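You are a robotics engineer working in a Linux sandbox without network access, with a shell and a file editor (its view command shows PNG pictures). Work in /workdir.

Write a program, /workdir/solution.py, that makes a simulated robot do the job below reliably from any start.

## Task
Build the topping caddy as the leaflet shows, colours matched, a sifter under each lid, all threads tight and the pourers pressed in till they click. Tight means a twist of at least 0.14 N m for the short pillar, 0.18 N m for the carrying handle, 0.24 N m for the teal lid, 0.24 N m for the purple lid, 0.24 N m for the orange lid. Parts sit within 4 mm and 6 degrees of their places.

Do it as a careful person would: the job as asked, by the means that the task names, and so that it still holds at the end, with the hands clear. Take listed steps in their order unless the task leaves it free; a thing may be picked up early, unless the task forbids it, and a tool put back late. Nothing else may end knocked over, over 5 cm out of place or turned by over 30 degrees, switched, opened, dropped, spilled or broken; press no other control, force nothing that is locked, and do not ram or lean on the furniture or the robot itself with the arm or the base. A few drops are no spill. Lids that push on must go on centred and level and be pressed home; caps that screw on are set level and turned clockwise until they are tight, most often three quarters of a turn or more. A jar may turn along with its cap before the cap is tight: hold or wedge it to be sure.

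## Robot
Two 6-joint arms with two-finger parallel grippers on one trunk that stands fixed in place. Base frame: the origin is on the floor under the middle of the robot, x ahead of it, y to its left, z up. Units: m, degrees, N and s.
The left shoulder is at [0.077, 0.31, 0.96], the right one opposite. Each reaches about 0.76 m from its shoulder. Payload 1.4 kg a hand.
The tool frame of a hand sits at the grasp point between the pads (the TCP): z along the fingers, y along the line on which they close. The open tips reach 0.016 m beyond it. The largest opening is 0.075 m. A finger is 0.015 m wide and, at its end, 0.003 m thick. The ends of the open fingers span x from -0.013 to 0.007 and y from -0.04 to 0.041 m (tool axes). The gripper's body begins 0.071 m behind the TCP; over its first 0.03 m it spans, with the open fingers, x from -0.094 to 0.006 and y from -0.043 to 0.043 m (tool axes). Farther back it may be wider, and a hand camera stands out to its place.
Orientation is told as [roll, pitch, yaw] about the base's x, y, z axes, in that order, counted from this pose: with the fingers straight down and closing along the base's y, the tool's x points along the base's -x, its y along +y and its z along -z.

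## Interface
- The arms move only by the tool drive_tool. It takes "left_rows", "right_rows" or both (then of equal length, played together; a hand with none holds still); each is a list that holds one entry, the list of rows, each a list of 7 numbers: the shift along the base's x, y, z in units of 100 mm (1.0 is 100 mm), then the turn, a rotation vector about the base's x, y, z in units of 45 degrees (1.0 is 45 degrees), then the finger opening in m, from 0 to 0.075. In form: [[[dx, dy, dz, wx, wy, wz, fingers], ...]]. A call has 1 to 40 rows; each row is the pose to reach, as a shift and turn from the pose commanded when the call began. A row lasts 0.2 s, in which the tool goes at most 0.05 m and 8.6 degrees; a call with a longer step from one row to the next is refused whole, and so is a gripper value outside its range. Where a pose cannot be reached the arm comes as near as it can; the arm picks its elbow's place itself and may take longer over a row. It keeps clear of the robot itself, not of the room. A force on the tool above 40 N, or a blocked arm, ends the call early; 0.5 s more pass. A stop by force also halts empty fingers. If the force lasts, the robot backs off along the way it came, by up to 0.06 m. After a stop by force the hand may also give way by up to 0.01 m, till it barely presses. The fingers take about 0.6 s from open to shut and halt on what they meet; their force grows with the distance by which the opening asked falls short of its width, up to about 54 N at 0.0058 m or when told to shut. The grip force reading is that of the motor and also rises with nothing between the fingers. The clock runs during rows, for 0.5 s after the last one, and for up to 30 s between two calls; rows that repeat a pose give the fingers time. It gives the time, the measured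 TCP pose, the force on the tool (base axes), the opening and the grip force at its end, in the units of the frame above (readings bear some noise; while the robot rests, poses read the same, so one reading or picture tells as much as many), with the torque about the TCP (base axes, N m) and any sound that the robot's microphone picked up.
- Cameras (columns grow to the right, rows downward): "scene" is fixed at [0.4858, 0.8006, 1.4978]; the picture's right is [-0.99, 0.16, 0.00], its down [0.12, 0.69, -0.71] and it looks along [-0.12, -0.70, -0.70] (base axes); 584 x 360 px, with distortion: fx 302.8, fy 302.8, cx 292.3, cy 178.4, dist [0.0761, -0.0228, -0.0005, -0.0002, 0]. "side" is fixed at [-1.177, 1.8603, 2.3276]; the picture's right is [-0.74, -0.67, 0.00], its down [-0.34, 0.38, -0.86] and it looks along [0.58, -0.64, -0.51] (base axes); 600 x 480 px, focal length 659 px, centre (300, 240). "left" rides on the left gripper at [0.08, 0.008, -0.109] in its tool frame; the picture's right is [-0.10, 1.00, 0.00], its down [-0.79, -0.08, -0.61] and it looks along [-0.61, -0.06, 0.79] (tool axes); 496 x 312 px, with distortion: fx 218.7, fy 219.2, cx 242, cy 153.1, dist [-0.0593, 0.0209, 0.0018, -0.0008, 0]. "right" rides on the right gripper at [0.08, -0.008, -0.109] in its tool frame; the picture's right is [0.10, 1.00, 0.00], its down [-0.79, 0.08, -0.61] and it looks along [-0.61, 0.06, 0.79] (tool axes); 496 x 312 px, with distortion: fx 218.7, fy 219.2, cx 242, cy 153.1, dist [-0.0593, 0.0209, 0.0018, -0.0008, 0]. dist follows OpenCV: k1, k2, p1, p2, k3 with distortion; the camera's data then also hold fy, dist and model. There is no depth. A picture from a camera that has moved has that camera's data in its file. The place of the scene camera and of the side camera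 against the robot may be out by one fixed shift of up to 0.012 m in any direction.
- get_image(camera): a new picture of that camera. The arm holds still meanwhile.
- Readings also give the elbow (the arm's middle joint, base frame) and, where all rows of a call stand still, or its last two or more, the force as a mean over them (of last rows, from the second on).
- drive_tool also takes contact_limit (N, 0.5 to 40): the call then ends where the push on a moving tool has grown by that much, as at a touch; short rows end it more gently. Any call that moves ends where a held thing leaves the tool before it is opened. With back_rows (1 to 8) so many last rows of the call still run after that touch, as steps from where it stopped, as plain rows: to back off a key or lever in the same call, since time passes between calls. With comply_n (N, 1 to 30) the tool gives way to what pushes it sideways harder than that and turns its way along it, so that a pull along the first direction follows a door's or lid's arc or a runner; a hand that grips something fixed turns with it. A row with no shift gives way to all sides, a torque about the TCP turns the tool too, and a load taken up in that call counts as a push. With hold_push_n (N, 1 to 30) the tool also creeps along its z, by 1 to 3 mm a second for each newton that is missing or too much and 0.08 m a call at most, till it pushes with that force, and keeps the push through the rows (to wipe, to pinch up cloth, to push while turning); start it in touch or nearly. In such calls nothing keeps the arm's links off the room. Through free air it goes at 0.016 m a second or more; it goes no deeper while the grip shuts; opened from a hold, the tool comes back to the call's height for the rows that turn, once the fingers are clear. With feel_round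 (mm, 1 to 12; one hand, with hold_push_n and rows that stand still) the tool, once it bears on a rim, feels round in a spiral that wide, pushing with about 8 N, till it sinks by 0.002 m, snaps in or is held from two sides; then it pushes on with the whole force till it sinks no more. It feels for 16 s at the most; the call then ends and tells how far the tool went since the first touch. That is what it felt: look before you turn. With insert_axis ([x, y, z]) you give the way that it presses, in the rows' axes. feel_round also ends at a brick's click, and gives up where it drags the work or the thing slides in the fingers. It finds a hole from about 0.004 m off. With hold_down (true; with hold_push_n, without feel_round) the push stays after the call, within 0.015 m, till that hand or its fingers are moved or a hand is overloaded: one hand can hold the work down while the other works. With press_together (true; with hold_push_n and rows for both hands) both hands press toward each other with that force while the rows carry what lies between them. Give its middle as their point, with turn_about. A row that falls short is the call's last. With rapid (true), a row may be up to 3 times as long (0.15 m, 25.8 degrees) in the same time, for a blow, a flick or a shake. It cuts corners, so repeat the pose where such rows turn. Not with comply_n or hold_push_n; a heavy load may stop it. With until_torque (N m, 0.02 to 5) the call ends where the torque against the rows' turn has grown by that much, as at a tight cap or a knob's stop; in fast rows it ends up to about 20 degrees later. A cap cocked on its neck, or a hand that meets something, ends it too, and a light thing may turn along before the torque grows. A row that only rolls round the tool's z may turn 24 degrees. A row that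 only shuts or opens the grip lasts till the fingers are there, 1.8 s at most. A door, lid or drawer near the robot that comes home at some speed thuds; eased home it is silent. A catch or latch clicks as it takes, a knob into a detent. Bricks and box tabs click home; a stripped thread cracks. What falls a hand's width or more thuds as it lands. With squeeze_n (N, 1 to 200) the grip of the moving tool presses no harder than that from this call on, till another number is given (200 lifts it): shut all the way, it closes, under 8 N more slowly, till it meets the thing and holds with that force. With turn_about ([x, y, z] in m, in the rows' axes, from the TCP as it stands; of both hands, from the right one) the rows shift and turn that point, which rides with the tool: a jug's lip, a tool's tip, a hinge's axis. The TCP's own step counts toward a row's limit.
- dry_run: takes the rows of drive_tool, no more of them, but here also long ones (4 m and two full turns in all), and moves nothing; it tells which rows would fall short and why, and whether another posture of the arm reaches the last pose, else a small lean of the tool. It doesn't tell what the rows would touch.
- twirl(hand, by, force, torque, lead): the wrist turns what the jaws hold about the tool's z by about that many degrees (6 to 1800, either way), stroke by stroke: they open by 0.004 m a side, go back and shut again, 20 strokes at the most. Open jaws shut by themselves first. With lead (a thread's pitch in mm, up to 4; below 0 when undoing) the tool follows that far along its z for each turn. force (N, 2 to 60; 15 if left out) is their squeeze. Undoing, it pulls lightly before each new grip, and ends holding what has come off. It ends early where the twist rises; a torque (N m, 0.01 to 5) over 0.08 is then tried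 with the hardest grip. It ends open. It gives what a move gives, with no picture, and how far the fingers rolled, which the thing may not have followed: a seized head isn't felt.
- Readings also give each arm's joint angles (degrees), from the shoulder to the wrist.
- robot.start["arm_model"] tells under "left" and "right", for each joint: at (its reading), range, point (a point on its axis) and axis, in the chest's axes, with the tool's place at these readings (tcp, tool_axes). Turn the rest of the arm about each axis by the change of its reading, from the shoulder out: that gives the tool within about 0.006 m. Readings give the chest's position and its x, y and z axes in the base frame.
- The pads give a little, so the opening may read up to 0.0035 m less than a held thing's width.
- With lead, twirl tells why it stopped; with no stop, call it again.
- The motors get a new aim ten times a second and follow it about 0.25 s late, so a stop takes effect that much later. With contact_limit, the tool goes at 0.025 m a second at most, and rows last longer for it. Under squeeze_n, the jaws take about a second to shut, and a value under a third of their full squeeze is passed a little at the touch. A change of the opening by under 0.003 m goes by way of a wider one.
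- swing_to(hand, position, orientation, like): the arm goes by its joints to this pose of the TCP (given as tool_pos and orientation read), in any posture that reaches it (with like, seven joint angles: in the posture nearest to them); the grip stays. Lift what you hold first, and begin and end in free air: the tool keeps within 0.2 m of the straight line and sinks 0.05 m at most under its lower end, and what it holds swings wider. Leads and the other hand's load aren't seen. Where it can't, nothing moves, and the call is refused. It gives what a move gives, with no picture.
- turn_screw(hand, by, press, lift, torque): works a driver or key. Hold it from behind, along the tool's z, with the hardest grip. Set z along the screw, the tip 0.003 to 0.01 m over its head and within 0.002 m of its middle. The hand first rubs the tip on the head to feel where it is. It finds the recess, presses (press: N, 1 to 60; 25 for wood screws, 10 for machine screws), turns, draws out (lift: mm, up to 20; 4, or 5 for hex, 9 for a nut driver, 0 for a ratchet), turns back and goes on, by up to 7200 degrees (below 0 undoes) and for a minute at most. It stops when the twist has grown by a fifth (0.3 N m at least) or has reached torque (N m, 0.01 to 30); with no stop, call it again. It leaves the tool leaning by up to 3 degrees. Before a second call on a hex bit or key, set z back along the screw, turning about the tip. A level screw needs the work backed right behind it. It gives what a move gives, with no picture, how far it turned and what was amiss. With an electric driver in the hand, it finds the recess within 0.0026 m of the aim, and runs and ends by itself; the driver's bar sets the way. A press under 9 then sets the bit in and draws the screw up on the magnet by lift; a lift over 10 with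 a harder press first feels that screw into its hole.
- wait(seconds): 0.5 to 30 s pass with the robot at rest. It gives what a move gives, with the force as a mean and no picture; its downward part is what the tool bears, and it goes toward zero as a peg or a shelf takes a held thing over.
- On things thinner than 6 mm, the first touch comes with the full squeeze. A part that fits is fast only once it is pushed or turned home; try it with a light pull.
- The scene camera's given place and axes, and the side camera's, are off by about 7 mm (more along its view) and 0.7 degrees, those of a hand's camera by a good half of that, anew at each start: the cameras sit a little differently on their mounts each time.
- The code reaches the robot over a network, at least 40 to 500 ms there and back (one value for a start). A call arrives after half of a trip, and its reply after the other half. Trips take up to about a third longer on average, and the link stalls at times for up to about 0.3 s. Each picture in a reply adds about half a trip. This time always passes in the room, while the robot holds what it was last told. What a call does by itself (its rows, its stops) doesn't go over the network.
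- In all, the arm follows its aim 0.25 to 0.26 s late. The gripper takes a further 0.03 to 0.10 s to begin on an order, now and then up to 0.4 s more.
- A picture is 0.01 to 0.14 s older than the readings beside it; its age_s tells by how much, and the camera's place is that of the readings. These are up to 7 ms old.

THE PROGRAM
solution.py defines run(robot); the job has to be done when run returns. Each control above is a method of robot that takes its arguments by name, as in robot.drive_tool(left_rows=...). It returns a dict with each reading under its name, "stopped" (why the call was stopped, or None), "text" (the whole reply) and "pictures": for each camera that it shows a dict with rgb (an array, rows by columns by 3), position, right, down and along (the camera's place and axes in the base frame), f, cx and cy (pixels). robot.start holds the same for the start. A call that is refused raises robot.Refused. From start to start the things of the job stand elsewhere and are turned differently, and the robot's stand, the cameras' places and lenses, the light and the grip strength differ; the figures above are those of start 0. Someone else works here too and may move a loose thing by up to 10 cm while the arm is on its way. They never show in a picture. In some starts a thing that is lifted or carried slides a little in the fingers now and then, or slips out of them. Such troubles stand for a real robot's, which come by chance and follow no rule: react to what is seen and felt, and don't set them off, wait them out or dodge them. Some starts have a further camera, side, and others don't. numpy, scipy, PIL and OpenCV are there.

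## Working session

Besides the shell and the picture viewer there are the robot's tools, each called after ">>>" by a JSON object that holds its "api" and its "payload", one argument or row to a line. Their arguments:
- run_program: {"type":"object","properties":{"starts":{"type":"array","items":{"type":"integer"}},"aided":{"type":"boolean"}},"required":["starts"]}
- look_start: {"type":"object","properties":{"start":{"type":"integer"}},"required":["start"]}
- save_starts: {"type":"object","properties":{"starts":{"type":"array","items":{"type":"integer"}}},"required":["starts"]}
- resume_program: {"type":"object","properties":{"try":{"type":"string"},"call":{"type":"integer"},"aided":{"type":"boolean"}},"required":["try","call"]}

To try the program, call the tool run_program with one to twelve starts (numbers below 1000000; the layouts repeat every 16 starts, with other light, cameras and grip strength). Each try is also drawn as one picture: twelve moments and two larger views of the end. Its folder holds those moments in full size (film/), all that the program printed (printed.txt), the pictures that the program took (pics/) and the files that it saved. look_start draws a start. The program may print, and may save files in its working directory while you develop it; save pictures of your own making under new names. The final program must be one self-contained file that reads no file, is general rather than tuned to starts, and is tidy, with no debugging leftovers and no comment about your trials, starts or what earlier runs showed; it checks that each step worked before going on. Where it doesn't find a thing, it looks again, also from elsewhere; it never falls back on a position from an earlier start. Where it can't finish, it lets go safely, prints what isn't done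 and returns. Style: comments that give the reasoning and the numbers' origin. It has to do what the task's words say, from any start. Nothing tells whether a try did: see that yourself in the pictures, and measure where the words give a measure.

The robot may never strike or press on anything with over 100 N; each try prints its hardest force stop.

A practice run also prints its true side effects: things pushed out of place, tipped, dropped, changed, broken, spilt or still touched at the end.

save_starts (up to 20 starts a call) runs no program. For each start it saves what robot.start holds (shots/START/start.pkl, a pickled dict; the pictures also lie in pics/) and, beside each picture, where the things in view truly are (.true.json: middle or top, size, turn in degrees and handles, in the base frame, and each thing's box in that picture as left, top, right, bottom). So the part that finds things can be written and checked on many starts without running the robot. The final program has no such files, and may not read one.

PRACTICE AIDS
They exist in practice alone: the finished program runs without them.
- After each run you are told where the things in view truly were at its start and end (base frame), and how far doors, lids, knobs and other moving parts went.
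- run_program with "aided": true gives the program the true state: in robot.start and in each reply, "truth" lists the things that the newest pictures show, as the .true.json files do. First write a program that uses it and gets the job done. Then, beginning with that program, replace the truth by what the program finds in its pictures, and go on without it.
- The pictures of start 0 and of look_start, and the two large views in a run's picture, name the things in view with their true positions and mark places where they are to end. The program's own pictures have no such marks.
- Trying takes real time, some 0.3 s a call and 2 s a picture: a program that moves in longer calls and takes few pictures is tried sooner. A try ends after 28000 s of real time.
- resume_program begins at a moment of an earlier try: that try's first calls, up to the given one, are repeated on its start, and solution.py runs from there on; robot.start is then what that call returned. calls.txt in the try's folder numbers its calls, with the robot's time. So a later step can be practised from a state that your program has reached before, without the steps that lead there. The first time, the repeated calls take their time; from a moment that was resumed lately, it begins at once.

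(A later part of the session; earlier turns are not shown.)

```bash
cd /workdir; cat src/h_skills.py
```

```text
# -------------------------------------------------------------------- skills

# A part is pinched `height` above its foot, with the point of the pads that lies `depth` beyond the TCP.
# The fingers creep in a little as they bed down, and by more where the pillar turns a flat to them.
Grip = namedtuple('Grip', 'height depth width creep', defaults=[1.1 * MM])
GRIPS, LOW_GRIPS = ({kind: [Grip(*np.array(g) * MM) for g in grips] for kind, grips in table.items()} for table in (
    {'base': [(43.3, 7, 24.5, 4), (189.3, 2, 31.4)], 'pillar': [(19, 7, 24.5, 4)], 'plate': [(17, 8, 30, 2)],
     'handle': [(117, 2, 31.4)], 'cruet': [(82, 0, 46), (127, 6, 23.2)], 'pourer': [(24, 8, 25.2)],
     'shaker': [(68, 0, 46)], 'sifter': [(17.5, 9, 42)], 'lid': [(14, 6, 51.6)], 'closed shaker': [(86, 6, 51.6)]},
    # These only serve to lay a toppled part elsewhere.
    {'handle': [(32, 0, 20.4), (65, 0, 19)], 'cruet': [(18, 0, 45.2), (50, 0, 45.8)],
     'shaker': [(18, 0, 45.4), (43, 0, 45.8)], 'closed shaker': [(18, 0, 45.4), (43, 0, 45.8)]}))
SHALLOW = 10 * MM       # the depth for a lying part: so near their ends, rolled fingers stay off the bench
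WEIGHTS = {'base': 4.7, 'pillar': 0.3, 'plate': 1.5, 'handle': 0.4, 'cruet': 1, 'pourer': 0.1, 'shaker': 0.7,
           'sifter': 0.1, 'lid': 0.1, 'closed shaker': 0.9}     # N, from how far the arm sags under them
LEANS, TURNS = np.arange(0, 86, 7.5) * DEG, np.arange(-120, 121, 7.5) * DEG
SIDE_LEANS = np.r_[-120:-29:7.5, 30:143:7.5] * DEG      # counted from a lying part's axis
EASY = 0.5              # a plan with this score keeps some 6 mm and 5 degrees to spare
STANDOFF = 45 * MM      # from here the hand's camera sees a part just beyond the fingertips
LIFT, HOVER = 30 * MM, 15 * MM      # a part is raised by this much, and brought this high over its entry
# A thread's drag grows over its last 30 degrees, to about 0.12 N m over the asked twist; then comes a hard stop.
SPARE_TWIST = 0.1       # over the asked twist: the reading holds 0.04 N m of friction and 0.03 of noise
STOP_TWIST = 0.23       # and this much over it is only read at the stop
LONGEST_THREAD = 2600 * DEG     # 4 mm at a pitch of 1 mm, a turn to find its start, and half as much again
TOUCH = 1.5             # N: enough to keep a part down on its seat, too little to shift the base
HOLD_DOWN = 8.0         # N: pressed on the bench like this, the base stays put until a thread is at its stop
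STEP = 7 * MM           # a part is let down by so much at a time; if it meets a rim, that makes 2 to 4 N
# Where a part that stays on a rim is tried next, in units of its seat's play. They leave no gap for the hole.
PECKS = np.array([r * rot(Z * 2 * np.pi * k / n) @ X for r, n in ((1.2, 6), (2.3, 9)) for k in range(n)])
PLAY = 14 * MM          # the fingers open this much wider than a part
# Where on the bench the cameras look for parts.
STATIONS = {'left': [(0.50, 0.06), (0.39, 0.20), (0.39, 0.32), (0.40, 0.45), (0.58, 0.38)],
            'right': [(0.50, 0.06), (0.39, -0.10), (0.38, -0.22), (0.39, -0.33), (0.55, -0.26),
                      (0.67, -0.12), (0.67, -0.28)]}
SIGHTS = np.array([(0, 58), (30, 48), (-30, 62), (50, 40), (-50, 40)]) * DEG     # heading and elevation, round by round

Hold = namedtuple('Hold', 'arm grip lean heading')


def hold_pose(hold, foot, turn=0.0):
    """The tool pose in which a hand holds an upright part whose foot is at that point."""
    T = hand_pose(foot + Z * hold.grip.height, hold.heading + turn, hold.lean)
    return shifted(T, -hold.grip.depth * T[:3, 2])


def hold_on(hold, T):
    """The same for a part at the pose T, which may lean or lie: the hand is tipped along with it."""
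    return tipped(T) @ hold_pose(hold, np.zeros(3))


def backed_off(T, way=STANDOFF):
    """T drawn back halfway between straight up and along the fingers."""
    return shifted(T, way * unit(Z - T[:3, 2]))


def opening(grip):
    return min(grip.width + PLAY, OPEN)


def grips_for(shape, here, goal):
    """The grips for taking a part from the pose `here` to `goal`, each with the leans that it allows."""
    if tilt_of(here) < LYING:
        return [(grip, LEANS) for grip in GRIPS[shape.kind]]
    body, found = np.vstack([hull.skin for hull in PALM_HULLS + CAMERA_HULLS]), []
    for grip in GRIPS[shape.kind] + LOW_GRIPS.get(shape.kind, []) * int(tilt_of(goal) > LYING):
        grip = grip._replace(depth=SHALLOW)
        hands = [hold_pose(Hold(None, grip, lean, 0), np.zeros(3)) for lean in SIDE_LEANS]
        gaps = [shape.distance(apply(T, body)).min() for T in hands]
        found.append((grip, SIDE_LEANS[np.array(gaps) > 6 * MM]))
    return found


def strokes(comfort):
    """For each of TURNS, how far the hand can go on clockwise from there."""
    runs = np.zeros(len(TURNS))
    for i in range(1, len(TURNS)):
        runs[i] = (runs[i - 1] + TURNS[i] - TURNS[i - 1]) * (min(comfort[i - 1], comfort[i]) > 0.3)
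    return runs


class Seat(namedtuple('Seat', 'parent at rest entry play slack torque axes', defaults=(0, 0, 0, np.eye(3)))):
    """Where a part's foot belongs on its parent. It comes to lie `rest` above that before it is screwed or pressed
    home, and counts as there within `slack`. At `entry` the two are just clear of each other; it goes in from
    `play` to the side."""

    def frame(self):
        return self.parent.world() if self.parent else pose()

    def world(self, above=0.0):
        return self.frame() @ pose(self.at + Z * above, self.axes)

    def offset(self, part):
        return apply(inverse(self.frame()), part.world()[:3, 3]) - self.at


def spot_at(T):
    """A seat on the bench or in the rack. There a part is let down until it touches."""
    return Seat(None, T[:3, 3], -SLIDE - STEP, LIFT - HOVER, axes=T[:3, :3])


class Worker(Mover):
    """Picks parts up and brings them to their seats."""

    def glance(self, arm, point, *wishes, **more):
        """Looks at a point, if the camera can get there."""
        with suppress(NoWay):
            return self.look_at(arm, point, *wishes, **more)
        return {}

    def nearer_arm(self, point):
        return self.left if point[1] > 0.03 else self.right

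    def inspect(self, part, turn, ignore):
        """Looks at a part from so near that it fills a good share of the picture."""
        point = part.middle()
        return self.glance(self.nearer_arm(point), point, 0.2 + part.shape.size / 2, turn, ignore=ignore)

    def survey(self, wanted):
        """Looks over the bench until each of the `wanted` parts has been seen from two places. A part that got
        lost is looked for first where it was."""
        def missing():
            return [p for p in wanted if not p.known]

        for rounds, (turn, elevation) in enumerate(SIGHTS):
            for part in missing():
                part.fallen |= rounds > 1
            lost = [p.middle() for p in missing() if p.sightings]
            tours = [(arm, [point[:2] for point in lost if self.nearer_arm(point) is arm], 0.33) for arm in self.arms]
            for arm, places, far in tours + [(arm, STATIONS[arm.side], 0.28) for arm in self.arms]:
                for x, y in places:
                    if missing():
                        self.glance(arm, (x, y, TABLE + 0.03), far, turn, elevation)
                self.confirm(arm, turn)
            unsure = [p.name for p in wanted if not p.known or p.sightings < 2]
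            if not unsure:
                return
        raise Trouble('not found: ' + ', '.join(unsure))

    def confirm(self, arm, turn):
        """Takes a closer look at the parts on this arm's side that have been seen only once."""
        for part in self.parts:
            if part.known and part.sightings < 2 and self.nearer_arm(part.middle()) is arm:
                if not self.inspect(part, turn + 15 * DEG, [part]).get(part):
                    part.known = False
        self.park(arm)

    def comfort(self, arm, paths, width, ignore, support):
        """For paths (n, steps, 4, 4): 1 where all along there is room to spare, down to 0 where there is none."""
        q = arm.solve(paths)
        score = np.minimum(arm.room(q).min(1) / (10 * DEG), 1)
        for step in range(paths.shape[1]):
            ok = score > 0
            if ok.any():
                score[ok] = np.minimum(score[ok], self.clearance(arm, q[ok, step], width, ignore, support) / (12 * MM))
        return score

    def holds_at(self, arm, grip, part, T, rise, support, leans=LEANS):
        """The comfort of each hold (lean, turn) on a part at the pose T that is to rise or sink by `rise`."""
        headings, ignore = arm.bearing(T[:3, 3]) + TURNS, self.family(part) + [self.other(arm)]
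        poses = np.array([[hold_on(Hold(arm, grip, lean, heading), T) for heading in headings] for lean in leans])
        score = np.ones(poses.shape[:2])
        if tilt_of(T) > LYING:      # the lower fingertip has to get in between the part and the bench
            tips = np.vstack([(FINGER_HULLS[0].corners + Y * opening(grip) / 2) * [1, side, 1] for side in (1, -1)])
            lowest = (poses[..., 2, :3] @ tips.T).min(-1) + poses[..., 2, 3]
            score = ramp(lowest, TABLE + 1.5 * MM, TABLE + 7 * MM) * (np.abs(poses[..., 2, 1]) < np.sin(35 * DEG))
        if (fit := score > 0).any():
            paths = np.array([[S, shifted(S, Z * rise), backed_off(S, STANDOFF / 2), backed_off(S)]
                              for S in poses[fit]])
            score[fit] = np.minimum(score[fit], self.comfort(arm, paths, opening(grip), ignore, support))
        return score - (score > 0) * 0.03 * (TURNS / (60 * DEG)) ** 2

    def merit(self, hold, part, comfort):
        """The hand's own camera judges a fit best at a middling lean. What has failed before counts less."""
        failures = sum(h.arm is hold.arm and abs(h.lean - hold.lean) < 10 * DEG for h in part.tried)
        return comfort * max(1 - 0.2 * ((hold.lean - 33 * DEG) / (40 * DEG)) ** 2, 0.3) * 0.6 ** failures

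    def plan(self, part, seat):
        """A score, and the best holds for taking a part and for setting it on its seat. Both have the same lean."""
        best, here, goal = (0, None, None), part.world(), seat.world()
        rise = max(part.seat.entry + HOVER - part.seat.offset(part)[2], 0) if part.seat else LIFT
        for arm, (grip, leans) in product(self.arms, grips_for(part.shape, here, goal)):
            first, last = (arm.bearing(T[:3, 3]) + TURNS for T in (here, goal))
            take = self.holds_at(arm, grip, part, here, rise, part.parent or self.rack, leans)
            if part is self.pillar and tilt_of(here) < LYING:
                take[:, np.abs(wrap(first - yaw_of(here), PILLAR.symmetry)) > 8 * DEG] = 0
            leans, take = leans[take.max(1) > 0], take[take.max(1) > 0]
            if not len(leans):
                continue
            give = self.holds_at(arm, grip, part, goal, seat.entry + HOVER, seat.parent or self.rack, leans)
            for i, lean in enumerate(leans):
                pairs = np.minimum(take[i][:, None], give[i])
                if part is self.plate:      # it has to arrive with its holes over the pockets
                    pairs[np.abs(wrap(last - first[:, None] + yaw_of(here) - yaw_of(goal), np.pi)) > 4 * DEG] = 0
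                if seat.torque:             # the thread should catch in the first stroke
                    pairs = pairs * np.minimum(strokes(give[i]) / (90 * DEG), 1) ** 0.5
                a, b = np.unravel_index(pairs.argmax(), pairs.shape)
                hold = Hold(arm, grip, lean, first[a])
                score = self.merit(hold, part, pairs[a, b])
                if score > best[0]:
                    best = score, hold, hold._replace(heading=last[b])
        return best

    def fingers(self, arm, width, **options):
        """Opens or shuts the fingers without moving the arm."""
        return self.send(arm, [arm.command], width, **options)

    def grasp(self, hold, part):
        """Shuts the hand on a part, which the pads centre and square up between them."""
        arm, grip = hold.arm, hold.grip
        self.fingers(arm, 0.0)
        if not -5 * MM < arm.width - grip.width < 2 * MM:
            raise Trouble(f'the fingers closed to {arm.width / MM:.0f} mm on the {part.name}')

    def take_over(self, hold, part):
        """From now on the part rides with the hand, its axis midway between the pads."""
        arm, grip = hold.arm, hold.grip
        part.hand_over(arm, np.r_[0.4 * MM, 3 * MM, 0.4 * MM, 2 * DEG, 0.5 * DEG, 2 * DEG])
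        if part is self.base:       # the pads turn its pillar to the nearest flats
            self.belief.loosen(part.slot, spread(0, 0, 0, 6), part.local[:3, :3])
        axis = part.local[:3, 2]
        J = np.zeros((2, len(self.belief.cov)))
        J[:, part.slot] = lever(axis * grip.height)[1], lever(axis)[1] - np.eye(6)[1]
        self.belief.observe(J, -np.array([apply(part.local, Z * grip.height)[1], axis[1]]), [0.25 * MM, 0.3 * DEG])
        arm.held, arm.in_hand, arm.pinch, arm.slid = part, part.local, arm.width - grip.creep, False
        arm.load = sum(WEIGHTS[p.shape.kind] for p in self.family(part))

    def check_held(self, arm, eye=None):
        """Looks at the held part, and again with more doubt if it is not as it was."""
        for scale in (1, 6):
            arm.allow_slip(scale)
            if self.look(eye or arm, [arm.held])[arm.held] is not False:
                break

    def approach(self, hold, part):
        """Brings the open hand to a part, makes sure by sight that it is still there, and shuts the fingers on it."""
        arm = hold.arm
        self.note('plan', part, hold)  # DEV
        part.tried.append(hold)
        self.park(self.other(arm))
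        planned = hold_on(hold, part.world())
        self.travel(arm, backed_off(planned), opening(hold.grip))
        self.seen.clear()
        for doubt in (0, 6):
            self.belief.loosen(part.bottom().slot, spread(doubt, 0, 0, doubt))
            self.look(arm, self.family(part))
            if self.shows(part.bottom()):
                break
        else:
            part.known = part.parent is not None
            raise Trouble(f'the {part.name} is not where it was')
        T = hold_on(hold, part.world())
        if (np.abs(difference(T, planned)) > np.repeat([30 * MM, 30 * DEG], 3)).any():
            raise Trouble(f'the {part.name} needs another hold')
        self.close_in(hold, part, T)

    def close_in(self, hold, part, T):
        self.glide(hold.arm, backed_off(T, 25 * MM))
        self.glide(hold.arm, T, 0.04)
        self.settle(hold.arm, T, 1.6 * MM)
        self.grasp(hold, part)

    def pick(self, hold, part):
        arm = hold.arm
        self.approach(hold, part)
        arm.origin = hold, part.world()
        self.take_over(hold, part)
        if part.seat:
            self.lift_out(hold, part, part.seat)
        else:
            self.glide(arm, shifted(arm.world(), Z * LIFT), 0.04)

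    def tool_for(self, hold, part, seat, above):
< truncated lines 275-331 >
...i * t))
        self.drive(arm, arm.solve([shifted(T, v) for v in spiral]), wrench=np.r_[way * TOUCH, 0, 0, 0])

    def lower(self, hold, part, seat):
        """Lets the part down to its seat. If it stays on a rim it is stirred there, then lifted a little and tried
        at points round about. True if it got all the way."""
        arm, aim, rim, pecks = hold.arm, seat, np.inf, []
        while (height := self.sink(hold, part, aim)) > seat.rest + seat.slack:
            if height < rim - 5 * MM:
                if rim < np.inf:        # it has got past an earlier rim, so it is on the seat's axis
                    self.belief.observe(part.relative_jacobian(seat.parent)[:2],
                                        (seat.world(height) - part.world())[:2, 3], [seat.play / 2] * 2)
                self.belief.loosen(part.slot, spread(1.5, 1.5, 0, 0))
                aim, rim, pecks = seat, height, list(PECKS * seat.play)
                self.stir(arm, self.tool_for(hold, part, seat, rim - 1.5 * MM), -Z)
            elif pecks:
                last, aim = aim, seat._replace(at=seat.at + pecks.pop(0))
                hop = [self.tool_for(hold, part, s, rim + 3 * MM) for s in (last, last, aim, aim)]
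                self.drive(arm, arm.solve(hop), wrench=np.zeros(6))
            else:
                return False
        return True

    def lift_out(self, hold, part, seat):
        """Straightens the part up over its seat and draws it out in steps, so that a jam cannot lift the caddy.
        A shaker's foot may catch under the plate; it is stirred free."""
        height, snags = self.guide(hold, part, seat, seat.offset(part)[2]), 0
        while height < seat.entry + 3 * MM:
            before, height = height, self.guide(hold, part, seat, height + 12 * MM)
            if height > before + 3 * MM:
                continue
            self.note('snag', hold.arm, part, seat, height)  # DEV
            if (snags := snags + 1) > 3:
                self.sink(hold, part, seat)
                self.take_as_seated(part, seat, 2)
                hold.arm.held = None
                raise Trouble(f'the {part.name} is jammed')
            self.stir(hold.arm, self.tool_for(hold, part, seat, height + 1.5 * MM), Z)
            height = seat.offset(part)[2]
        self.glide(hold.arm, self.tool_for(hold, part, seat, seat.entry + HOVER), 0.03)

    def insert(self, hold, part, seat):
        """Carries the held part to its seat and lets it down. If it stays on a rim, it is lifted and aimed anew."""
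        self.travel(hold.arm, self.tool_for(hold, part, seat, seat.entry + HOVER))
        for attempt in range(3):
            self.line_up(hold, part, seat, attempt > 0)
            if self.lower(hold, part, seat):
                return self.set_in(hold.arm, seat)
            self.lift_out(hold, part, seat)
            self.belief.loosen(part.slot, spread(1, 1, 1, 1))
            self.belief.loosen(seat.parent.slot, spread(1, 0.1, 0.1, 0.3))
        raise Trouble(f'the {part.name} does not go in')

    def set_in(self, arm, seat):
        """The held part has got down to its seat, which from here on tells where it is."""
        part, across = arm.held, seat.play / MM / 3
        self.belief.observe(part.relative_jacobian(seat.parent)[:3], seat.world(seat.rest)[:3, 3] - part.world()[:3, 3],
                            spread(2 * across, 2, 0, 0)[:3])
        self.take_as_seated(part, seat, across)
        arm.held = None

    def take_as_seated(self, part, seat, across):
        """Puts a part on its seat in the belief. It sinks by `rest` as it is fastened, and turns if it has a thread."""
        yaw = yaw_of(inverse(seat.world()) @ part.world())
        part.put(seat.parent, upright(seat.at + Z * seat.rest / 2, yaw),
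                 spread(across, 0.3 + seat.rest / MM / 4, 0.4, 15 if seat.torque else 2))
        part.seat = seat

    def relax(self, arm):
        """Stops pushing and bearing, so that the arm will not spring off when the fingers open."""
        arm.load = 0.0
        self.glide(arm, arm.world(), wrench=np.zeros(6))

    def open_hand(self, hold):
        self.relax(hold.arm)
        self.fingers(hold.arm, opening(hold.grip))
        self.seen.clear()

    def wind(self, arm, axis, angle, speed, wrench, lead_in=0, **options):
        """Turns the hand about the upright through the point `axis` at `speed` (rad/s), after `lead_in` still rows."""
        n = int(abs(angle) / (speed * ROW)) + 1
        poses = [turned(arm.world(), axis, Z * angle * t) for t in np.r_[[0] * lead_in, np.arange(1, n + 1) / n, 1, 1]]
        return self.drive(arm, arm.solve(poses), wrench=wrench, **options)

    def stroke(self, hold, part):
        """The hold from which the hand can turn the seated part farthest, and the heading at which it ends.
        Level fingers sweep the wrist far round, which may drag the caddy, so they are avoided."""
        arm, foot, lean = hold.arm, part.world()[:3, 3], min(hold.lean, 45 * DEG)
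        comfort = self.holds_at(arm, hold.grip, part, pose(foot), 0, part.parent)
        runs = np.minimum([strokes(row) for row in comfort], 135 * DEG)
        worth = runs - 0.5 * np.abs(LEANS - lean)[:, None] - 0.05 * np.abs(TURNS - runs / 2)
        i, k = np.unravel_index(worth.argmax(), worth.shape)
        if not runs[i, k]:
            raise Trouble(f'there is no room to turn the {part.name}')
        start = arm.bearing(foot) + TURNS[k]
        return hold._replace(lean=LEANS[i], heading=start), start - runs[i, k]

    def feel(self, hold, part):
        """The soft arm gives way to a seated part until the pads are centred on it, which tells where its axis is."""
        arm, up = hold.arm, part.world()[:3, 2] * hold.grip.height
        across, way = arm.world()[:3, 1], part.world()[:3, 3] + up - arm.world()[:3, 3]
        self.belief.loosen((part.parent if part.shape.kind == 'lid' else self.base).slot, spread(0.5, 0, 0, 0.2))
        J = across @ (lever(up) @ part.relative_jacobian(arm))[:3]
        self.belief.observe(J[None], np.array([-way @ across]), [0.5 * MM])
        self.note('feel', way @ across)  # DEV

    def regrip(self, hold, part):
        """Takes a new hold on a seated part. Where the straight way is tight or tilts the fingers, it goes round."""
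        arm, T = hold.arm, hold_pose(hold, part.world()[:3, 3])
        self.open_hand(hold)
        way = between(arm.world(), T, np.linspace(0, 1, 19))
        ignore = self.family(part) + [self.other(arm)]
        comfort = self.comfort(arm, way[:, None], opening(hold.grip), ignore, part.parent)
        if np.abs(way[:, 2, 1]).max() > 4 * DEG or comfort.min() < min(0.25, *comfort[[0, -1]] - 0.08):
            self.note('round', arm, part, np.abs(way[:, 2, 1]).max() / DEG, comfort)  # DEV
            self.glide(arm, backed_off(arm.world()))
            self.travel(arm, backed_off(T))
            self.close_in(hold, part, T)
        else:
            self.glide(arm, T, 0.09)
            self.grasp(hold, part)
        self.feel(hold, part)

    def tighten(self, arm, part, end):
        """Turns on in short steps till the thread is at its stop. False if it still runs or the stroke ends."""
        twist, firm, begun, push = 0.0, 0, heading_of(arm.world()), 0 if part.carrier() else HOLD_DOWN
        while wrap(heading_of(arm.world()) - end) > 0 and wrap(begun - heading_of(arm.world())) < 60 * DEG:
            step = (5 if twist < part.seat.torque + SPARE_TWIST else 3.5) * DEG
            reply = self.wind(arm, part.world()[:3, 3], -step, 20 * DEG, np.r_[0, 0, -push, 0, 0, -max(twist, 0)])
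            twist = reply[arm.side + '_ft_torque'][2]
            self.note('twist', arm, part, twist)  # DEV
            firm += twist > part.seat.torque + SPARE_TWIST
            if twist > part.seat.torque + STOP_TWIST or firm > 4:
                return True
        return False

    def first_stroke(self, hold, part):
        """The heading up to which the hand can turn a seated part as it holds it now."""
        arm, foot = hold.arm, part.world()[:3, 3]
        comfort = self.holds_at(arm, hold.grip, part, pose(foot), 0, part.parent)[np.argmin(np.abs(LEANS - hold.lean))]
        return hold.heading - strokes(comfort)[np.argmin(np.abs(TURNS + arm.bearing(foot) - hold.heading))]

    def screw(self, hold, part, end, next_stroke):
        """Turns a part clockwise, stroke by stroke, until it is tight. The first stroke ends at the heading `end`."""
        arm, run, push = hold.arm, 0.0, 0 if part.carrier() else TOUCH
        while run < LONGEST_THREAD:
            run += max(wrap(heading_of(arm.world()) - end), 45 * DEG)
            while wrap(heading_of(arm.world()) - end) > 8 * DEG:
                reply = self.wind(arm, part.world()[:3, 3], wrap(end - heading_of(arm.world())), 35 * DEG,
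                                  np.r_[0, 0, -push, 0, 0, 0], until_torque=0.2)
                self.note('stroke', arm, part)  # DEV
                self.feel(hold, part)
                if not reply['stopped']:
                    break
                if self.tighten(arm, part, end):
                    self.fasten(arm, part)
                    return hold
            hold, end = next_stroke
            self.regrip(hold, part)
        raise Trouble(f'the {part.name} does not get tight')

    def fasten(self, arm, part):
        """The part is home now. The pillar's flats face the pads, unless these have slipped round at the stop."""
        yaw = heading_of(arm.world()) - yaw_of(part.parent.world())
        part.put(part.parent, upright(part.seat.at, yaw), spread(0.3, 0.3, 0.3, 8))
        part.fast = True

    def leave(self, hold, part):
        """Lets go of a part, draws back and looks at it."""
        self.open_hand(hold)
        self.belief.loosen(part.bottom().slot, spread(1, 0, 0, 0.5))
        self.glide(hold.arm, backed_off(hold.arm.world()))
        self.look(hold.arm, self.family(part))

    def set_down(self, hold, part, spot):
        """Lets the held part down on the bench or in the rack till it touches. The fingers stay shut."""
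        arm = hold.arm
        self.travel(arm, self.tool_for(hold, part, spot, LIFT))
        self.check_held(arm)
        self.settle(arm, self.tool_for(hold, part, spot, 20 * MM))
        height = self.sink(hold, part, spot)
        arm.held, part.seat = None, None
        if arm.slid or abs(height) > 8 * MM:    # there is no telling whether it will stand
            return self.lose(part)
        self.belief.observe(part.jacobian()[2:3], np.array([-height]), [2 * MM])
        if tilt_of(T := part.world()) > LYING:      # it may roll a little
            return part.hand_over(None, spread(4, 1.5, 3, 3))
        part.hand_over(None, spread(1.4, 0, 0, 2))
        kept = np.eye(len(self.belief.cov))[part.slot] * np.c_[[1, 1, 0, 0, 0, 1]]      # the bench sets height and tilt
        self.belief.replace(part.slot, kept, spread(0, 0.3, 0.2, 0))
        part.local = upright(np.r_[T[:2, 3], spot.at[2]], yaw_of(T))

    def carry(self, part, take, give, spot):
        """Moves a part to another spot on the bench."""
        self.pick(take, part)
        self.set_down(give, part, spot)
        self.leave(give, part)
        if not self.shows(part):
            raise Trouble(f'the {part.name} is not where it was put')
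        part.tried.pop()

    def free_spots(self, part, R=np.eye(3)):
        """Places on the bench with room for a part that has the axes R, well apart from each other, the best first."""
        shape, half = part.shape, R[:, 2] * part.shape.height / 2
        middle = TABLE + (half[2] if R[2, 2] > 0.5 else shape.radius)
        places = np.array([(x, y, middle) for x in np.arange(0.35, 0.6, 0.02) for y in np.arange(-0.36, 0.4, 0.02)])
        others = [p for p in self.things() if p.bottom() is not part]
        gaps = np.min([p.gaps(places + k * half) for p in others for k in (-1, 0, 1)], 0)
        # The arms reach best near the middle of the bench's edge.
        order, found = np.argsort((np.abs(places[:, 1]) + places[:, 0]) / 4 - np.minimum(gaps, 0.08)), []
        for place in places[order[gaps[order] > shape.radius + 10 * MM]]:
            if all(length(place - other) > 60 * MM for other in found):
                found.append(place)
        return [spot_at(pose(place - half, R)) for place in found]

    def stage(self, part, seat, score):
        """Moves a part to a free spot, if the way from there to its seat scores clearly better."""
        here, least, best, spots = part.local, 1.5 * score, None, self.free_spots(part)[:16]
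        if tilt_of(here) > LYING:       # it may first have to be laid where, and how, a hand can stand it up
            spots += [spot for yaw in np.arange(0, 360, 45) * DEG for spot in self.free_spots(part, tilted(yaw))[:5]]
        for spot in spots:
            part.local = spot.world()
            onward = self.plan(part, seat)[0]
            part.local = here
            if onward > least:
                there, *holds = self.plan(part, spot)
                if there > least:
                    least, best = min(there, onward), (*holds, spot)
            if best and least > EASY:
                break
        if best:
            self.carry(part, *best)
        return bool(best)

    def put_back(self, arm):
        """Returns the held part to where it came from or, failing that, to a free spot."""
        part, (hold, T) = arm.held, arm.origin
        if part.seat and not arm.slid:
            with suppress(Trouble):
                self.insert(hold, part, part.seat)
        if not arm.held:
            return
        home = spot_at(T)
        if arm.room(arm.solve(self.tool_for(hold, part, home, 0))) < 0:       # then the picture of it has misled
            part.put(arm, arm.in_hand, spread(2, 2, 3, 3))
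        spots = sorted(self.free_spots(part)[:12], key=lambda spot: length(spot.offset(part)))
        choices = [(hold._replace(heading=arm.bearing(spot.at)), spot) for spot in spots]
        if not part.seat:
            # A part that has slid may topple, so it is not taken back among the others, nor to the rack.
            risky = length(home.offset(part)[:2]) > 30 * MM or self.rack.known and self.rack.gaps(home.at[None])[0] <= 0
            choices.insert(len(choices) if arm.slid and risky else 0, (hold, home))
        for hold, spot in choices:
            with suppress(NoWay):
                return self.set_down(hold, part, spot)
        raise Trouble(f'there is nowhere to put the {part.name} down')

    def let_go(self, arm):
        """Frees a hand, whatever it was doing."""
        if arm.held:
            self.put_back(arm)
        gripping = arm.aim == 0
        if gripping or self.clearance(arm, arm.posture()[None])[0] < MARGIN:
            self.relax(arm)
            if gripping:
                self.fingers(arm, min(arm.width + PLAY, OPEN))
            with suppress(NoWay):
                self.glide(arm, backed_off(arm.world()), 0.04)
```

```bash
cd /workdir; cat src/i_job.py
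```

```text
# ----------------------------------------------------------------------- job

# Where the base is moved to (x, y, turn). There both arms reach every pocket, with room to turn the lids.
WORK_PLACE = np.array([0.43, -0.03, -103 * DEG])
LID_PUSH = np.array([4.0, 9.0])     # N along the fingers and down: then a shaker stays put while its thread runs
LID_RUN = 680 * DEG     # how far a lid turns before it is snug
FOOT_GRIP = Grip(*np.array([14, 6, 45.4, 3]) * MM)      # so low on a shaker, one hand leaves the other room at the lid
# The hand at the lid turns through this much. Its heading stays 120 to 240 degrees from that of the hand
# at the foot, which keeps the two 12 mm apart.
LAST_STROKE = 50 * DEG
FACINGS = np.array([170, 190, 205, 220, 240]) * DEG
TRIES = 8               # at each step
Meeting = namedtuple('Meeting', 'foot heading facing')
# `seat` gives the part's seat when the time has come; `on_the_way` is done while it is in the air, `finish` once it
# lies there. A step without a seat only checks that the part still sits right.
Step = namedtuple('Step', 'part seat finish on_the_way', defaults=(None, None, None))


def seat_mm(parent, at, rest, entry, play, slack=2.2, torque=0.0):
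    return Seat(parent, np.array(at) * MM, *np.array([rest, entry, play, slack]) * MM, torque)


class Job(Worker):
    """The leaflet's steps, in its order."""

    def __init__(self, robot):
        super().__init__(robot)
        self.finished = set()       # the numbers of the steps that are done

    def pocket(self, colour):
        """A jar is aimed midway between its pocket and the plate's hole over it."""
        pocket = np.r_[POCKETS[colour], POCKET_FLOOR] * MM
        holes = apply(self.plate.local, np.c_[HOLES, np.zeros(len(HOLES))])[:, :2]
        hole = holes[np.linalg.norm(holes - pocket[:2], axis=1).argmin()]
        return seat_mm(self.base, np.r_[(pocket[:2] + hole) / 2, pocket[2]] / MM, 0, 43, 2.8, 3.5)

    def steps(self):
        """Heights are in mm, from the parts' models; the twists are those that the task asks for."""
        def on(*seat, **more):
            return lambda: seat_mm(*seat, **more)

        def pocket(colour):
            return lambda: self.pocket(colour)

        # The middle jar of a row goes in first, while there is room on both sides of it.
        oils, spices = ('red', 'green', 'yellow'), ('purple', 'orange', 'teal')
        yield Step(self.pillar, on(self.base, (0, 0, 24.3), 4, 10, 1.2, torque=0.14), self.screw_in)
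        yield Step(self.plate, on(self.base, (0, 0, 50.3), 0, 31, 1.6, 3))
        yield Step(self.handle, on(self.plate, (0, 0, 22), 4, 9, 1.2, torque=0.18), self.screw_in)
        for c in oils:
            yield Step(self.cruets[c], pocket(c))
        for c in oils:
            yield Step(self.pourers[c], on(self.cruets[c], (0, 0, 120.6), 9, 14, 2), self.press)
        for c in spices:
            yield Step(self.shakers[c], pocket(c))
        for c, sifter in zip(spices, self.sifters):
            yield Step(sifter, on(self.shakers[c], (0, 0, 79.4), 0, 8, 1.6, 4.5))
        # A shaker spins in its pocket long before its lid is tight, and there is no room there for a second hand.
        # So the lid is run down in place, and the shaker is lifted out for the last twist and put back.
        for c, sifter in zip(spices, self.sifters):
            yield Step(sifter)
            yield Step(self.lids[c], on(self.shakers[c], (0, 0, 80), 3.5, 18, 1.6, torque=0.24), self.run_down)
            yield Step(self.shakers[c], pocket(c), on_the_way=self.tighten_aloft)
        for jar in (*self.shakers.values(), *self.cruets.values()):
            yield Step(jar)

    def pending(self):
        return [(number, step) for number, step in enumerate(self.steps()) if number not in self.finished]

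    def reopen(self, part):
        """The last step that seated this part has to be done again, and so have the checks after it."""
        for number, step in list(enumerate(self.steps()))[::-1]:
            if step.part is part and number in self.finished:
                self.finished.remove(number)
                if step.seat:
                    break

    def work_place(self, gain):
        """The pose for the base that is nearest to WORK_PLACE and clear of all else, or its present one unless
        a move would gain that much."""
        others = np.vstack([apply(p.world(), p.shape.skin) for p in self.things() if p.bottom() is not self.base])
        others = np.unique(np.round(others[:, :2] / (4 * MM)), axis=0) * 4 * MM @ [1, 1j]
        now = np.r_[self.base.world()[:2, 3], WORK_PLACE[2] + wrap(yaw_of(self.base.world()) - WORK_PLACE[2])]
        grid = np.array(list(product(range(-3, 9), range(-4, 11), range(-5, 10)))) * [10 * MM, 10 * MM, 4 * DEG]
        places = np.array([now, *(WORK_PLACE + grid)])
        gaps = []
        for x, y, turn in places:
            local = (others - complex(x, y)) * np.exp(-1j * turn)
            gaps.append(np.hypot(*np.maximum(np.abs([local.real, local.imag]) - BOARD[0, :, None] * MM, 0)).min())
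        cost = (((places - WORK_PLACE) / [25 * MM, 35 * MM, 12 * DEG]) ** 2).sum(1)
        cost += (np.maximum(22 * MM - np.array(gaps), 0) / (9 * MM)) ** 2
        cost[1:] += np.where(np.array(gaps[1:]) > 8 * MM, gain, np.inf)
        x, y, turn = places[np.argmin(cost)]
        return upright((x, y, TABLE), turn)

    def move_base(self):
        """Carries the base to the work place while it has a knob, the tight pillar or handle, and nothing loose on it.
        Dragged, the base would unscrew."""
        base, by_handle = self.base, self.handle.fast
        knob, count, gain = (self.handle, 4, 2.5) if by_handle else (self.pillar, 2, 0.7)
        if not knob.fast or len(self.family(base)) > count:
            return
        here, goal = base.world(), self.work_place(gain)
        turn = wrap(yaw_of(goal) - yaw_of(here))
        if length(goal[:2, 3] - here[:2, 3]) < MM and abs(turn) < DEG:
            return
        grip, best = GRIPS['base'][by_handle], (0, None)
        for arm in self.arms:
            holds = [Hold(arm, grip, lean, yaw_of(knob.world()) + a)
                     for lean in LEANS[2:7] for a in np.arange(0, 359 * DEG, knob.shape.symmetry or 20 * DEG)]
            ends = [[hold_pose(h, here[:3, 3]), hold_pose(h, goal[:3, 3], turn)] for h in holds]
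            paths = np.array([[S for T in poses for S in (T, backed_off(T))] for poses in ends])
            for hold, score in zip(holds, self.comfort(arm, paths, opening(grip), [base, knob, self.other(arm)], None)):
                score = self.merit(hold, base, score - 0.05 * abs(wrap(hold.heading - arm.bearing(goal[:3, 3]))))
                if score > best[0]:
                    best = score, hold
        if hold := best[1]:
            self.carry(base, hold, hold._replace(heading=hold.heading + turn), spot_at(goal))

    def screw_in(self, hold, part):
        part.parent.fast = True     # what is under a thread is not to be taken up again
        self.feel(hold, part)
        hold = self.screw(hold, part, self.first_stroke(hold, part), self.stroke(hold, part))
        # At the stop the base may turn along, and the plate may be dragged round a little.
        self.belief.loosen(self.base.slot, spread(1, 0, 0, 6 if part is self.pillar else 2))
        self.belief.loosen(self.plate.slot, spread(0.3, 0, 0, 2))
        return hold

    def press(self, hold, pourer):
        """Presses a pourer in, harder and harder (N) till it has snapped, and once more."""
        arm = hold.arm
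        for push in (3, 6, 9, 12):
            snapped = self.snaps
            self.drive(arm, arm.solve([arm.world()] * 3), wrench=np.r_[0, 0, -push, 0, 0, 0])
            self.note('press', arm, pourer, pourer.seat, push)  # DEV
            if snapped and push > 3:
                self.fasten(arm, pourer)
                return hold
        raise Trouble(f'the {pourer.name} does not snap in')

    def run_down(self, hold, lid):
        """Runs a lid down its thread while the shaker stands in its pocket."""
        shaker = lid.parent
        self.parts = [p for p in self.parts if p is lid or p.parent is not shaker]      # the sifter is out of sight now
        self.feel(hold, lid)
        arm, end, next_stroke, run = hold.arm, self.first_stroke(hold, lid), self.stroke(hold, lid), 0.0
        for _ in range(30):
            begun = heading_of(arm.world())
            if wrap(begun - end) > 8 * DEG:
                ahead = rot(Z * (begun + wrap(end - begun) / 2)) @ X
                push = np.r_[LID_PUSH @ [ahead, -Z], 0, 0, 0]
                self.wind(arm, lid.world()[:3, 3], wrap(end - begun), 35 * DEG, push, 2)
                self.note('stroke', arm, lid)  # DEV
                run += wrap(begun - heading_of(arm.world()))
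            if run > LID_RUN:
                break
            hold, end = next_stroke
            self.regrip(hold, lid)
        lid.put(shaker, pose(lid.seat.at), spread(0.3, 0.5, 0.3, 15))
        self.parts.remove(lid)      # from now on the two are seen, and taken, as one
        shaker.shape = closed_shaker_shape(lid.shape.material)
        return hold

    def meeting(self, hold, shaker):
        """Where the shaker can hang by its lid for the other hand to take it by the foot. That is as low as may be
        and, if there is room, right over its pocket: from anywhere else a fall would send it rolling off the bench."""
        arm, helper, pocket = hold.arm, self.other(hold.arm), shaker.seat.world()[:3, 3]
        places = [pocket[:2], *product((0.33, 0.36, 0.39), (-0.08, -0.04, 0, 0.04, 0.08))]
        heights, headings = TABLE + np.arange(0.16, 0.26, 0.015), -helper.sign * np.arange(120, 59, -15) * DEG
        options = [Meeting(np.r_[place, z], heading, facing)
                   for place, z, heading, facing in product(places, heights, headings, FACINGS)]
        feet, ignore = np.array([m.foot for m in options]), self.family(shaker) + self.arms
        low = [hold_pose(Hold(helper, FOOT_GRIP, np.pi / 2, m.heading), m.foot) for m in options]
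        low = [[T, shifted(T, -STANDOFF * T[:3, 2])] for T in low]
        high = [[hold_pose(hold._replace(heading=m.heading + m.facing - a), m.foot) for a in (0, LAST_STROKE)]
                for m in options]
        score = np.minimum(self.comfort(helper, np.array(low), opening(FOOT_GRIP), ignore, None),
                           self.comfort(arm, np.array(high), opening(hold.grip), ignore, None))
        for p in self.things():
            if p not in ignore:
                gaps = p.shape.distance(apply(inverse(p.world()), feet)) - shaker.shape.radius
                score = np.minimum(score, gaps / MARGIN)
        costs = [m.foot[2] - TABLE + 0.45 * (length((m.foot - pocket)[:2]) > 0)
                 + 0.2 * abs(m.facing - np.pi - LAST_STROKE / 2) for m in options]
        best = np.argmax(np.where(score > 0, score - costs, -np.inf))
        self.note('meeting', score[best], options[best])  # DEV
        if score[best] <= 0:
            raise Trouble(f'there is no room for both hands on the {shaker.name}')
        return options[best]

    def tighten_aloft(self, whole, shaker):
        """One hand has lifted the shaker by its lid; the other holds its foot against the last twist."""
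        arm, helper, lid = whole.arm, self.other(whole.arm), self.lids[shaker.shape.material]
        if lid.fast:
            return
        meeting = self.meeting(whole, shaker)
        grip = whole.grip._replace(height=whole.grip.height - lid.seat.at[2])
        top = Hold(arm, grip, whole.lean, meeting.heading + meeting.facing)
        low, end = Hold(helper, FOOT_GRIP, np.pi / 2, meeting.heading), top.heading - LAST_STROKE
        self.travel(arm, self.tool_for(top, shaker, spot_at(pose(meeting.foot)), 0))
        T = hold_pose(low, shaker.world()[:3, 3])
        self.travel(helper, shifted(T, -STANDOFF * T[:3, 2]), opening(FOOT_GRIP))
        self.check_held(arm, helper)
        try:
            T = hold_pose(low, shaker.world()[:3, 3])
            self.glide(helper, T, 0.04)
            self.settle(helper, T)
            self.fingers(helper, 0.0)
            if helper.width < FOOT_GRIP.width / 2:
                self.lid_came_off(top, lid)
            self.take_over(low, shaker)
            arm.held, arm.load, helper.origin = None, 0.0, (low, arm.origin[1])
            self.screw(top, lid, end, (top, end))
        finally:
            if helper.held:
                self.glide(arm, arm.world(), wrench=np.zeros(6))
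                self.grasp(top, lid)
                self.take_over(whole, shaker)
                helper.held = None
            self.open_hand(low)
            self.glide(helper, shifted(helper.world(), -STANDOFF * helper.world()[:3, 2]))
        self.check_held(arm, helper)
        self.park(helper)

    def lid_came_off(self, hold, lid):
        """The hand has only the lid, and the shaker still stands in its pocket."""
        arm, shaker = hold.arm, lid.parent
        lid.hand_over(arm, spread(0.3, 0.3, 0.3, 0))
        self.parts.append(lid)
        shaker.shape = shaker_shape(lid.shape.material)
        shaker.put(self.base, pose(shaker.seat.at), spread(1, 0.3, 0.4, 15))
        arm.held, arm.in_hand, arm.origin = lid, lid.local, (arm.origin[0]._replace(grip=hold.grip), lid.seat.world())
        self.reopen(lid)
        raise Trouble(f'the {shaker.name} does not hang from its lid')

    def seek_on_seat(self, part):
        """Looks for a part on its seat with growing doubt, and from several sides. True if it shows."""
        for doubt, turn in (((0, 0, 0, 0), 0), ((2, 3, 2, 5), 40), ((0, 0, 0, 0), -40), ((4, 6, 10, 5), 0)):
            if not self.shows(part):
                self.belief.loosen(part.slot, spread(*doubt))
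                self.inspect(part, turn * DEG, self.family(part))
        return self.shows(part)

    def fault(self, part):
        """Tells what is amiss, if anything, with a part that should sit on its seat. Its step is then open again."""
        if not self.seek_on_seat(part) and part.misses:
            self.lose(part)
            self.reopen(part)
            return f'the {part.name} is not on its seat'
        # The task allows 4 mm and 6 degrees. The jars only pass the plate if it is turned by under 2 degrees.
        askew = part is self.plate and abs(wrap(yaw_of(part.local), np.pi)) > 1.5 * DEG
        if askew or length(part.seat.offset(part)) > 4 * MM or tilt_of(part.local) > 5 * DEG:
            self.reopen(part)
            return f'the {part.name} does not sit right'
        return None

    def fit(self, step):
        """Brings a part to its seat and fastens it, or does what is left of that. Gives the last hold on it."""
        self.move_base()
        part, seat = step.part, step.seat()
        score, take, hold = self.plan(part, seat)
        self.note('score', part, score)  # DEV
        if score < 0.9 * EASY and not part.seat and self.stage(part, seat, score):
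            score, take, hold = self.plan(part, seat)
            self.note('score', part, score)  # DEV
        if not score:
            raise Trouble(f'neither arm can get at the {part.name}')
        if part.seat and step.finish and tilt_of(part.world()) < LEANING:
            self.approach(hold, part)
        else:
            self.pick(take, part)
            if step.on_the_way:
                step.on_the_way(hold, part)
            self.insert(hold, part, seat)
        self.checkpoint('in', hold)  # DEV
        return step.finish(hold, part) if step.finish else hold

    def do(self, number, step):
        """Does a step and checks its outcome by sight. What is fastened has been checked by feel or by ear as well."""
        if step.seat:
            hold = self.fit(step)
            self.finished.add(number)
            self.snaps = 0
            self.leave(hold, step.part)
        if step.finish and not self.shows(self.base):
            raise Trouble('the caddy is not where it was')
        if not step.finish and (fault := self.fault(step.part)):
            raise Trouble(fault)
        self.finished.add(number)
        step.part.tried, step.part.fallen = [], False

    def free_hands(self):
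        for arm in sorted(self.arms, key=lambda a: a.held is not None):
            self.let_go(arm)
            with suppress(NoWay):
                self.park(arm)

    def find_caddy(self):
        base = self.base
        for doubt, turn in ((3, 0), (8, 30 * DEG), (20, -30 * DEG)):
            self.belief.loosen(base.slot, spread(doubt, 0, 0, 2 + doubt / 3))
            seen = self.glance(self.nearer_arm(base.middle()), base.middle(), 0.33, turn, ignore=self.family(base))
            if seen.get(base) or seen.get(self.plate) and self.plate.seat:
                return
        base.known = False
        self.survey([base])

    def recover(self, step):
        """Frees the hands, makes sure of the caddy and of the part at hand, and finds whatever is lost."""
        part = step.part
        self.free_hands()
        self.seen.clear()
        below, fallen = part.local, step.seat and not part.known
        if fallen:      # perhaps onto its seat
            self.take_as_seated(part, step.seat(), 1.5)
            part.known, part.sightings = True, 1
        self.find_caddy()
        if fallen:
            if self.seek_on_seat(part):
                part.sightings = 2
            else:
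                self.lose(part)
                part.local = below
        elif part.known and not part.parent:
            self.belief.loosen(part.slot, spread(4, 0, 0, 4))
            part.sightings = 1
        for other in self.family(self.base):
            if other.seat and not other.fast and other.bottom() is self.base and (other.misses or other is part):
                self.fault(other)
        self.survey(self.parts)

    def build(self):
        """Works through the steps. Where one goes wrong, the scene is looked over and the work is taken up again."""
        troubles, shaken = Counter(), False
        self.survey(self.parts)
        self.checkpoint('survey')  # DEV
        while self.pending():
            number, step = self.pending()[0]
            try:
                if shaken:
                    self.recover(step)
                    number, step = self.pending()[0]
                self.do(number, step)
                self.note('done', step)  # DEV
                shaken = False
            except (Trouble, np.linalg.LinAlgError) as trouble:
                troubles[number] += 1
                if troubles[number] == TRIES:
                    raise Trouble(trouble) from None
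                print(f'{trouble}; trying again')
                self.note('trouble', trouble)  # DEV
                shaken = True

    def checkpoint(self, *what):  # DEV
        pass  # DEV


def run(robot):
    job = Job(robot)
    try:
        job.build()
        print('the caddy is built')
    except Trouble as trouble:
        print(f'giving up: {trouble}')
        print('not done or not checked:', ', '.join(dict.fromkeys(step.part.name for _, step in job.pending())))
    for _ in range(3):
        try:
            return job.free_hands()
        except Trouble as trouble:
            print(f'could not get the hands clear: {trouble}')
```

```bash
cd /workdir; sed -n 140,260p runs/047_start113/calls.txt | cut -c1-160; ls runs/047_start113/pics | grep png | tr '\n' ' '
```

```text
140 323.0 s drive_tool
141 324.4 s drive_tool
142 325.7 s drive_tool
143 326.8 s drive_tool
144 327.9 s drive_tool
145 330.0 s drive_tool
146 333.9 s drive_tool
147 337.7 s drive_tool
148 337.9 s get_image
149 341.3 s drive_tool
150 341.5 s get_image
151 344.8 s drive_tool
152 348.5 s drive_tool
153 353.0 s drive_tool
154 353.1 s get_image
155 354.7 s drive_tool
156 356.3 s drive_tool
157 357.4 s drive_tool
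158 358.5 s drive_tool
159 359.6 s drive_tool
160 361.7 s drive_tool
161 365.8 s drive_tool
162 369.6 s drive_tool
163 369.7 s get_image
164 373.2 s drive_tool
165 373.4 s get_image
166 376.7 s drive_tool
167 380.4 s drive_tool
168 384.2 s drive_tool
169 384.4 s get_image
170 385.8 s drive_tool
171 387.4 s drive_tool
172 388.5 s drive_tool
173 389.6 s drive_tool
174 390.6 s drive_tool
175 391.7 s drive_tool
176 392.8 s drive_tool
177 394.9 s drive_tool
178 398.7 s drive_tool
179 402.5 s drive_tool
180 402.7 s get_image
181 406.2 s drive_tool
182 406.4 s get_image
183 409.6 s drive_tool
184 413.3 s drive_tool
185 417.5 s drive_tool
186 417.7 s get_image
187 419.2 s drive_tool
188 420.9 s drive_tool
189 422.0 s drive_tool
190 423.2 s drive_tool
191 424.3 s drive_tool
192 425.4 s drive_tool
193 427.5 s drive_tool
194 431.5 s drive_tool
195 435.2 s drive_tool
196 435.4 s get_image
197 438.9 s drive_tool
198 439.1 s get_image
199 442.3 s drive_tool
200 446.1 s drive_tool
201 450.5 s drive_tool
202 450.7 s get_image
203 451.1 s get_image
204 452.6 s drive_tool
205 454.3 s drive_tool
206 455.6 s drive_tool
207 456.7 s drive_tool
208 457.8 s drive_tool
209 459.9 s drive_tool
210 464.5 s drive_tool
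211 468.3 s drive_tool
212 468.5 s get_image
213 471.9 s drive_tool
214 472.2 s get_image
215 475.5 s drive_tool
216 479.2 s drive_tool
217 484.6 s drive_tool
218 484.7 s get_image
219 486.3 s drive_tool
220 488.0 s drive_tool
221 489.1 s drive_tool
222 490.2 s drive_tool
223 491.3 s drive_tool
224 492.4 s drive_tool
225 493.5 s drive_tool
226 494.6 s drive_tool
227 496.7 s drive_tool
228 501.8 s drive_tool
229 505.6 s drive_tool
230 505.7 s get_image
231 509.3 s drive_tool
232 509.5 s get_image
233 512.8 s drive_tool
234 516.5 s drive_tool
235 520.4 s drive_tool
236 520.5 s get_image
237 522.0 s drive_tool
238 523.7 s drive_tool
239 524.8 s drive_tool
240 525.9 s drive_tool
241 527.2 s drive_tool
242 528.3 s drive_tool
243 529.4 s drive_tool
244 531.5 s drive_tool
245 535.1 s drive_tool
246 538.9 s drive_tool
247 539.0 s get_image
248 542.5 s drive_tool
249 542.7 s get_image
250 546.0 s drive_tool
251 549.8 s drive_tool
252 554.5 s drive_tool
253 554.7 s get_image
254 556.2 s drive_tool
255 557.9 s drive_tool
256 559.0 s drive_tool
257 560.6 s drive_tool
258 561.7 s drive_tool
259 562.8 s drive_tool
260 564.9 s drive_tool
000_left.png 000_right.png 000_scene.png 000_side.png 005_left.png 007_left.png 010_left.png 012_left.png 015_left.png 019_right.png 021_right.png 024_right.png 026_right.png 029_right.png 031_right.png 034_right.png 036_right.png 039_right.png 043_left.png 045_left.png 048_left.png 052_left.png 059_left.png 062_right.png 148_left.png 150_left.png 158_left.png 167_left.png 170_left.png 171_left.png 180_right.png 183_left.png 187_left.png 197_right.png 199_left.png 204_left.png 216_right.png 218_left.png 222_left.png 233_right.png 235_left.png 240_left.png 241_left.png 250_right.png 252_left.png 257_left.png 270_right.png 272_left.png 276_left.png 288_right.png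 290_left.png 294_left.png 
```

```bash
cd /workdir; grep -n get_image runs/047_start113/calls.txt | sed -n 15,40p; cat mont.py; python3 - <<'E'
import cv2, numpy as np
d='runs/047_start113/pics/'
names=['012_left','148_left','150_left','158_left','167_left','170_left','171_left','183_left','187_left']
ims=[cv2.imread(d+n+'.png') for n in names]
for im,n in zip(ims,names): cv2.putText(im,n,(5,20),0,0.6,(0,0,255),2)
cv2.imwrite('v/m113.png',np.vstack([np.hstack(ims[i:i+3]) for i in (0,3,6)]))
E
```

```text
34:34 61.1 s get_image
36:36 64.0 s get_image
38:38 66.7 s get_image
41:41 76.0 s get_image
47:47 85.2 s get_image
49:49 90.3 s get_image
118:118 290.4 s get_image
120:120 294.4 s get_image
127:127 304.8 s get_image
136:136 315.5 s get_image
138:138 321.1 s get_image
139:139 321.5 s get_image
148:148 337.9 s get_image
150:150 341.5 s get_image
154:154 353.1 s get_image
163:163 369.7 s get_image
165:165 373.4 s get_image
169:169 384.4 s get_image
180:180 402.7 s get_image
182:182 406.4 s get_image
186:186 417.7 s get_image
196:196 435.4 s get_image
198:198 439.1 s get_image
202:202 450.7 s get_image
203:203 451.1 s get_image
212:212 468.5 s get_image
import sys, cv2, numpy as np
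def mont(files, out, cols=2, scale=1.0, crop=None):
    ims=[]
    for f in files:
        im=cv2.imread(f) if isinstance(f,str) else f
        if crop: im=im[crop[1]:crop[3],crop[0]:crop[2]]
        im=cv2.resize(im,None,fx=scale,fy=scale,interpolation=cv2.INTER_CUBIC if scale>1 else cv2.INTER_AREA)
        if isinstance(f,str):
            cv2.putText(im,'/'.join(f.split('/')[-3:])[-28:],(3,12),cv2.FONT_HERSHEY_SIMPLEX,0.4,(0,255,255),1)
        ims.append(im)
    h=max(i.shape[0] for i in ims); w=max(i.shape[1] for i in ims)
    rows=(len(ims)+cols-1)//cols
    M=np.zeros((rows*h,cols*w,3),np.uint8)
    for k,i in enumerate(ims):
        M[k//cols*h:k//cols*h+i.shape[0],k%cols*w:k%cols*w+i.shape[1]]=i
    cv2.imwrite(out,M)
if __name__=='__main__':
    import argparse
    a=argparse.ArgumentParser(); a.add_argument('files',nargs='+'); a.add_argument('-o',default='v/m.png'); a.add_argument('-c',type=int,default=2); a.add_argument('-s',type=float,default=1); a.add_argument('--crop',type=int,nargs=4)
    a=a.parse_args(); mont(a.files,a.o,a.c,a.s,a.crop)
```

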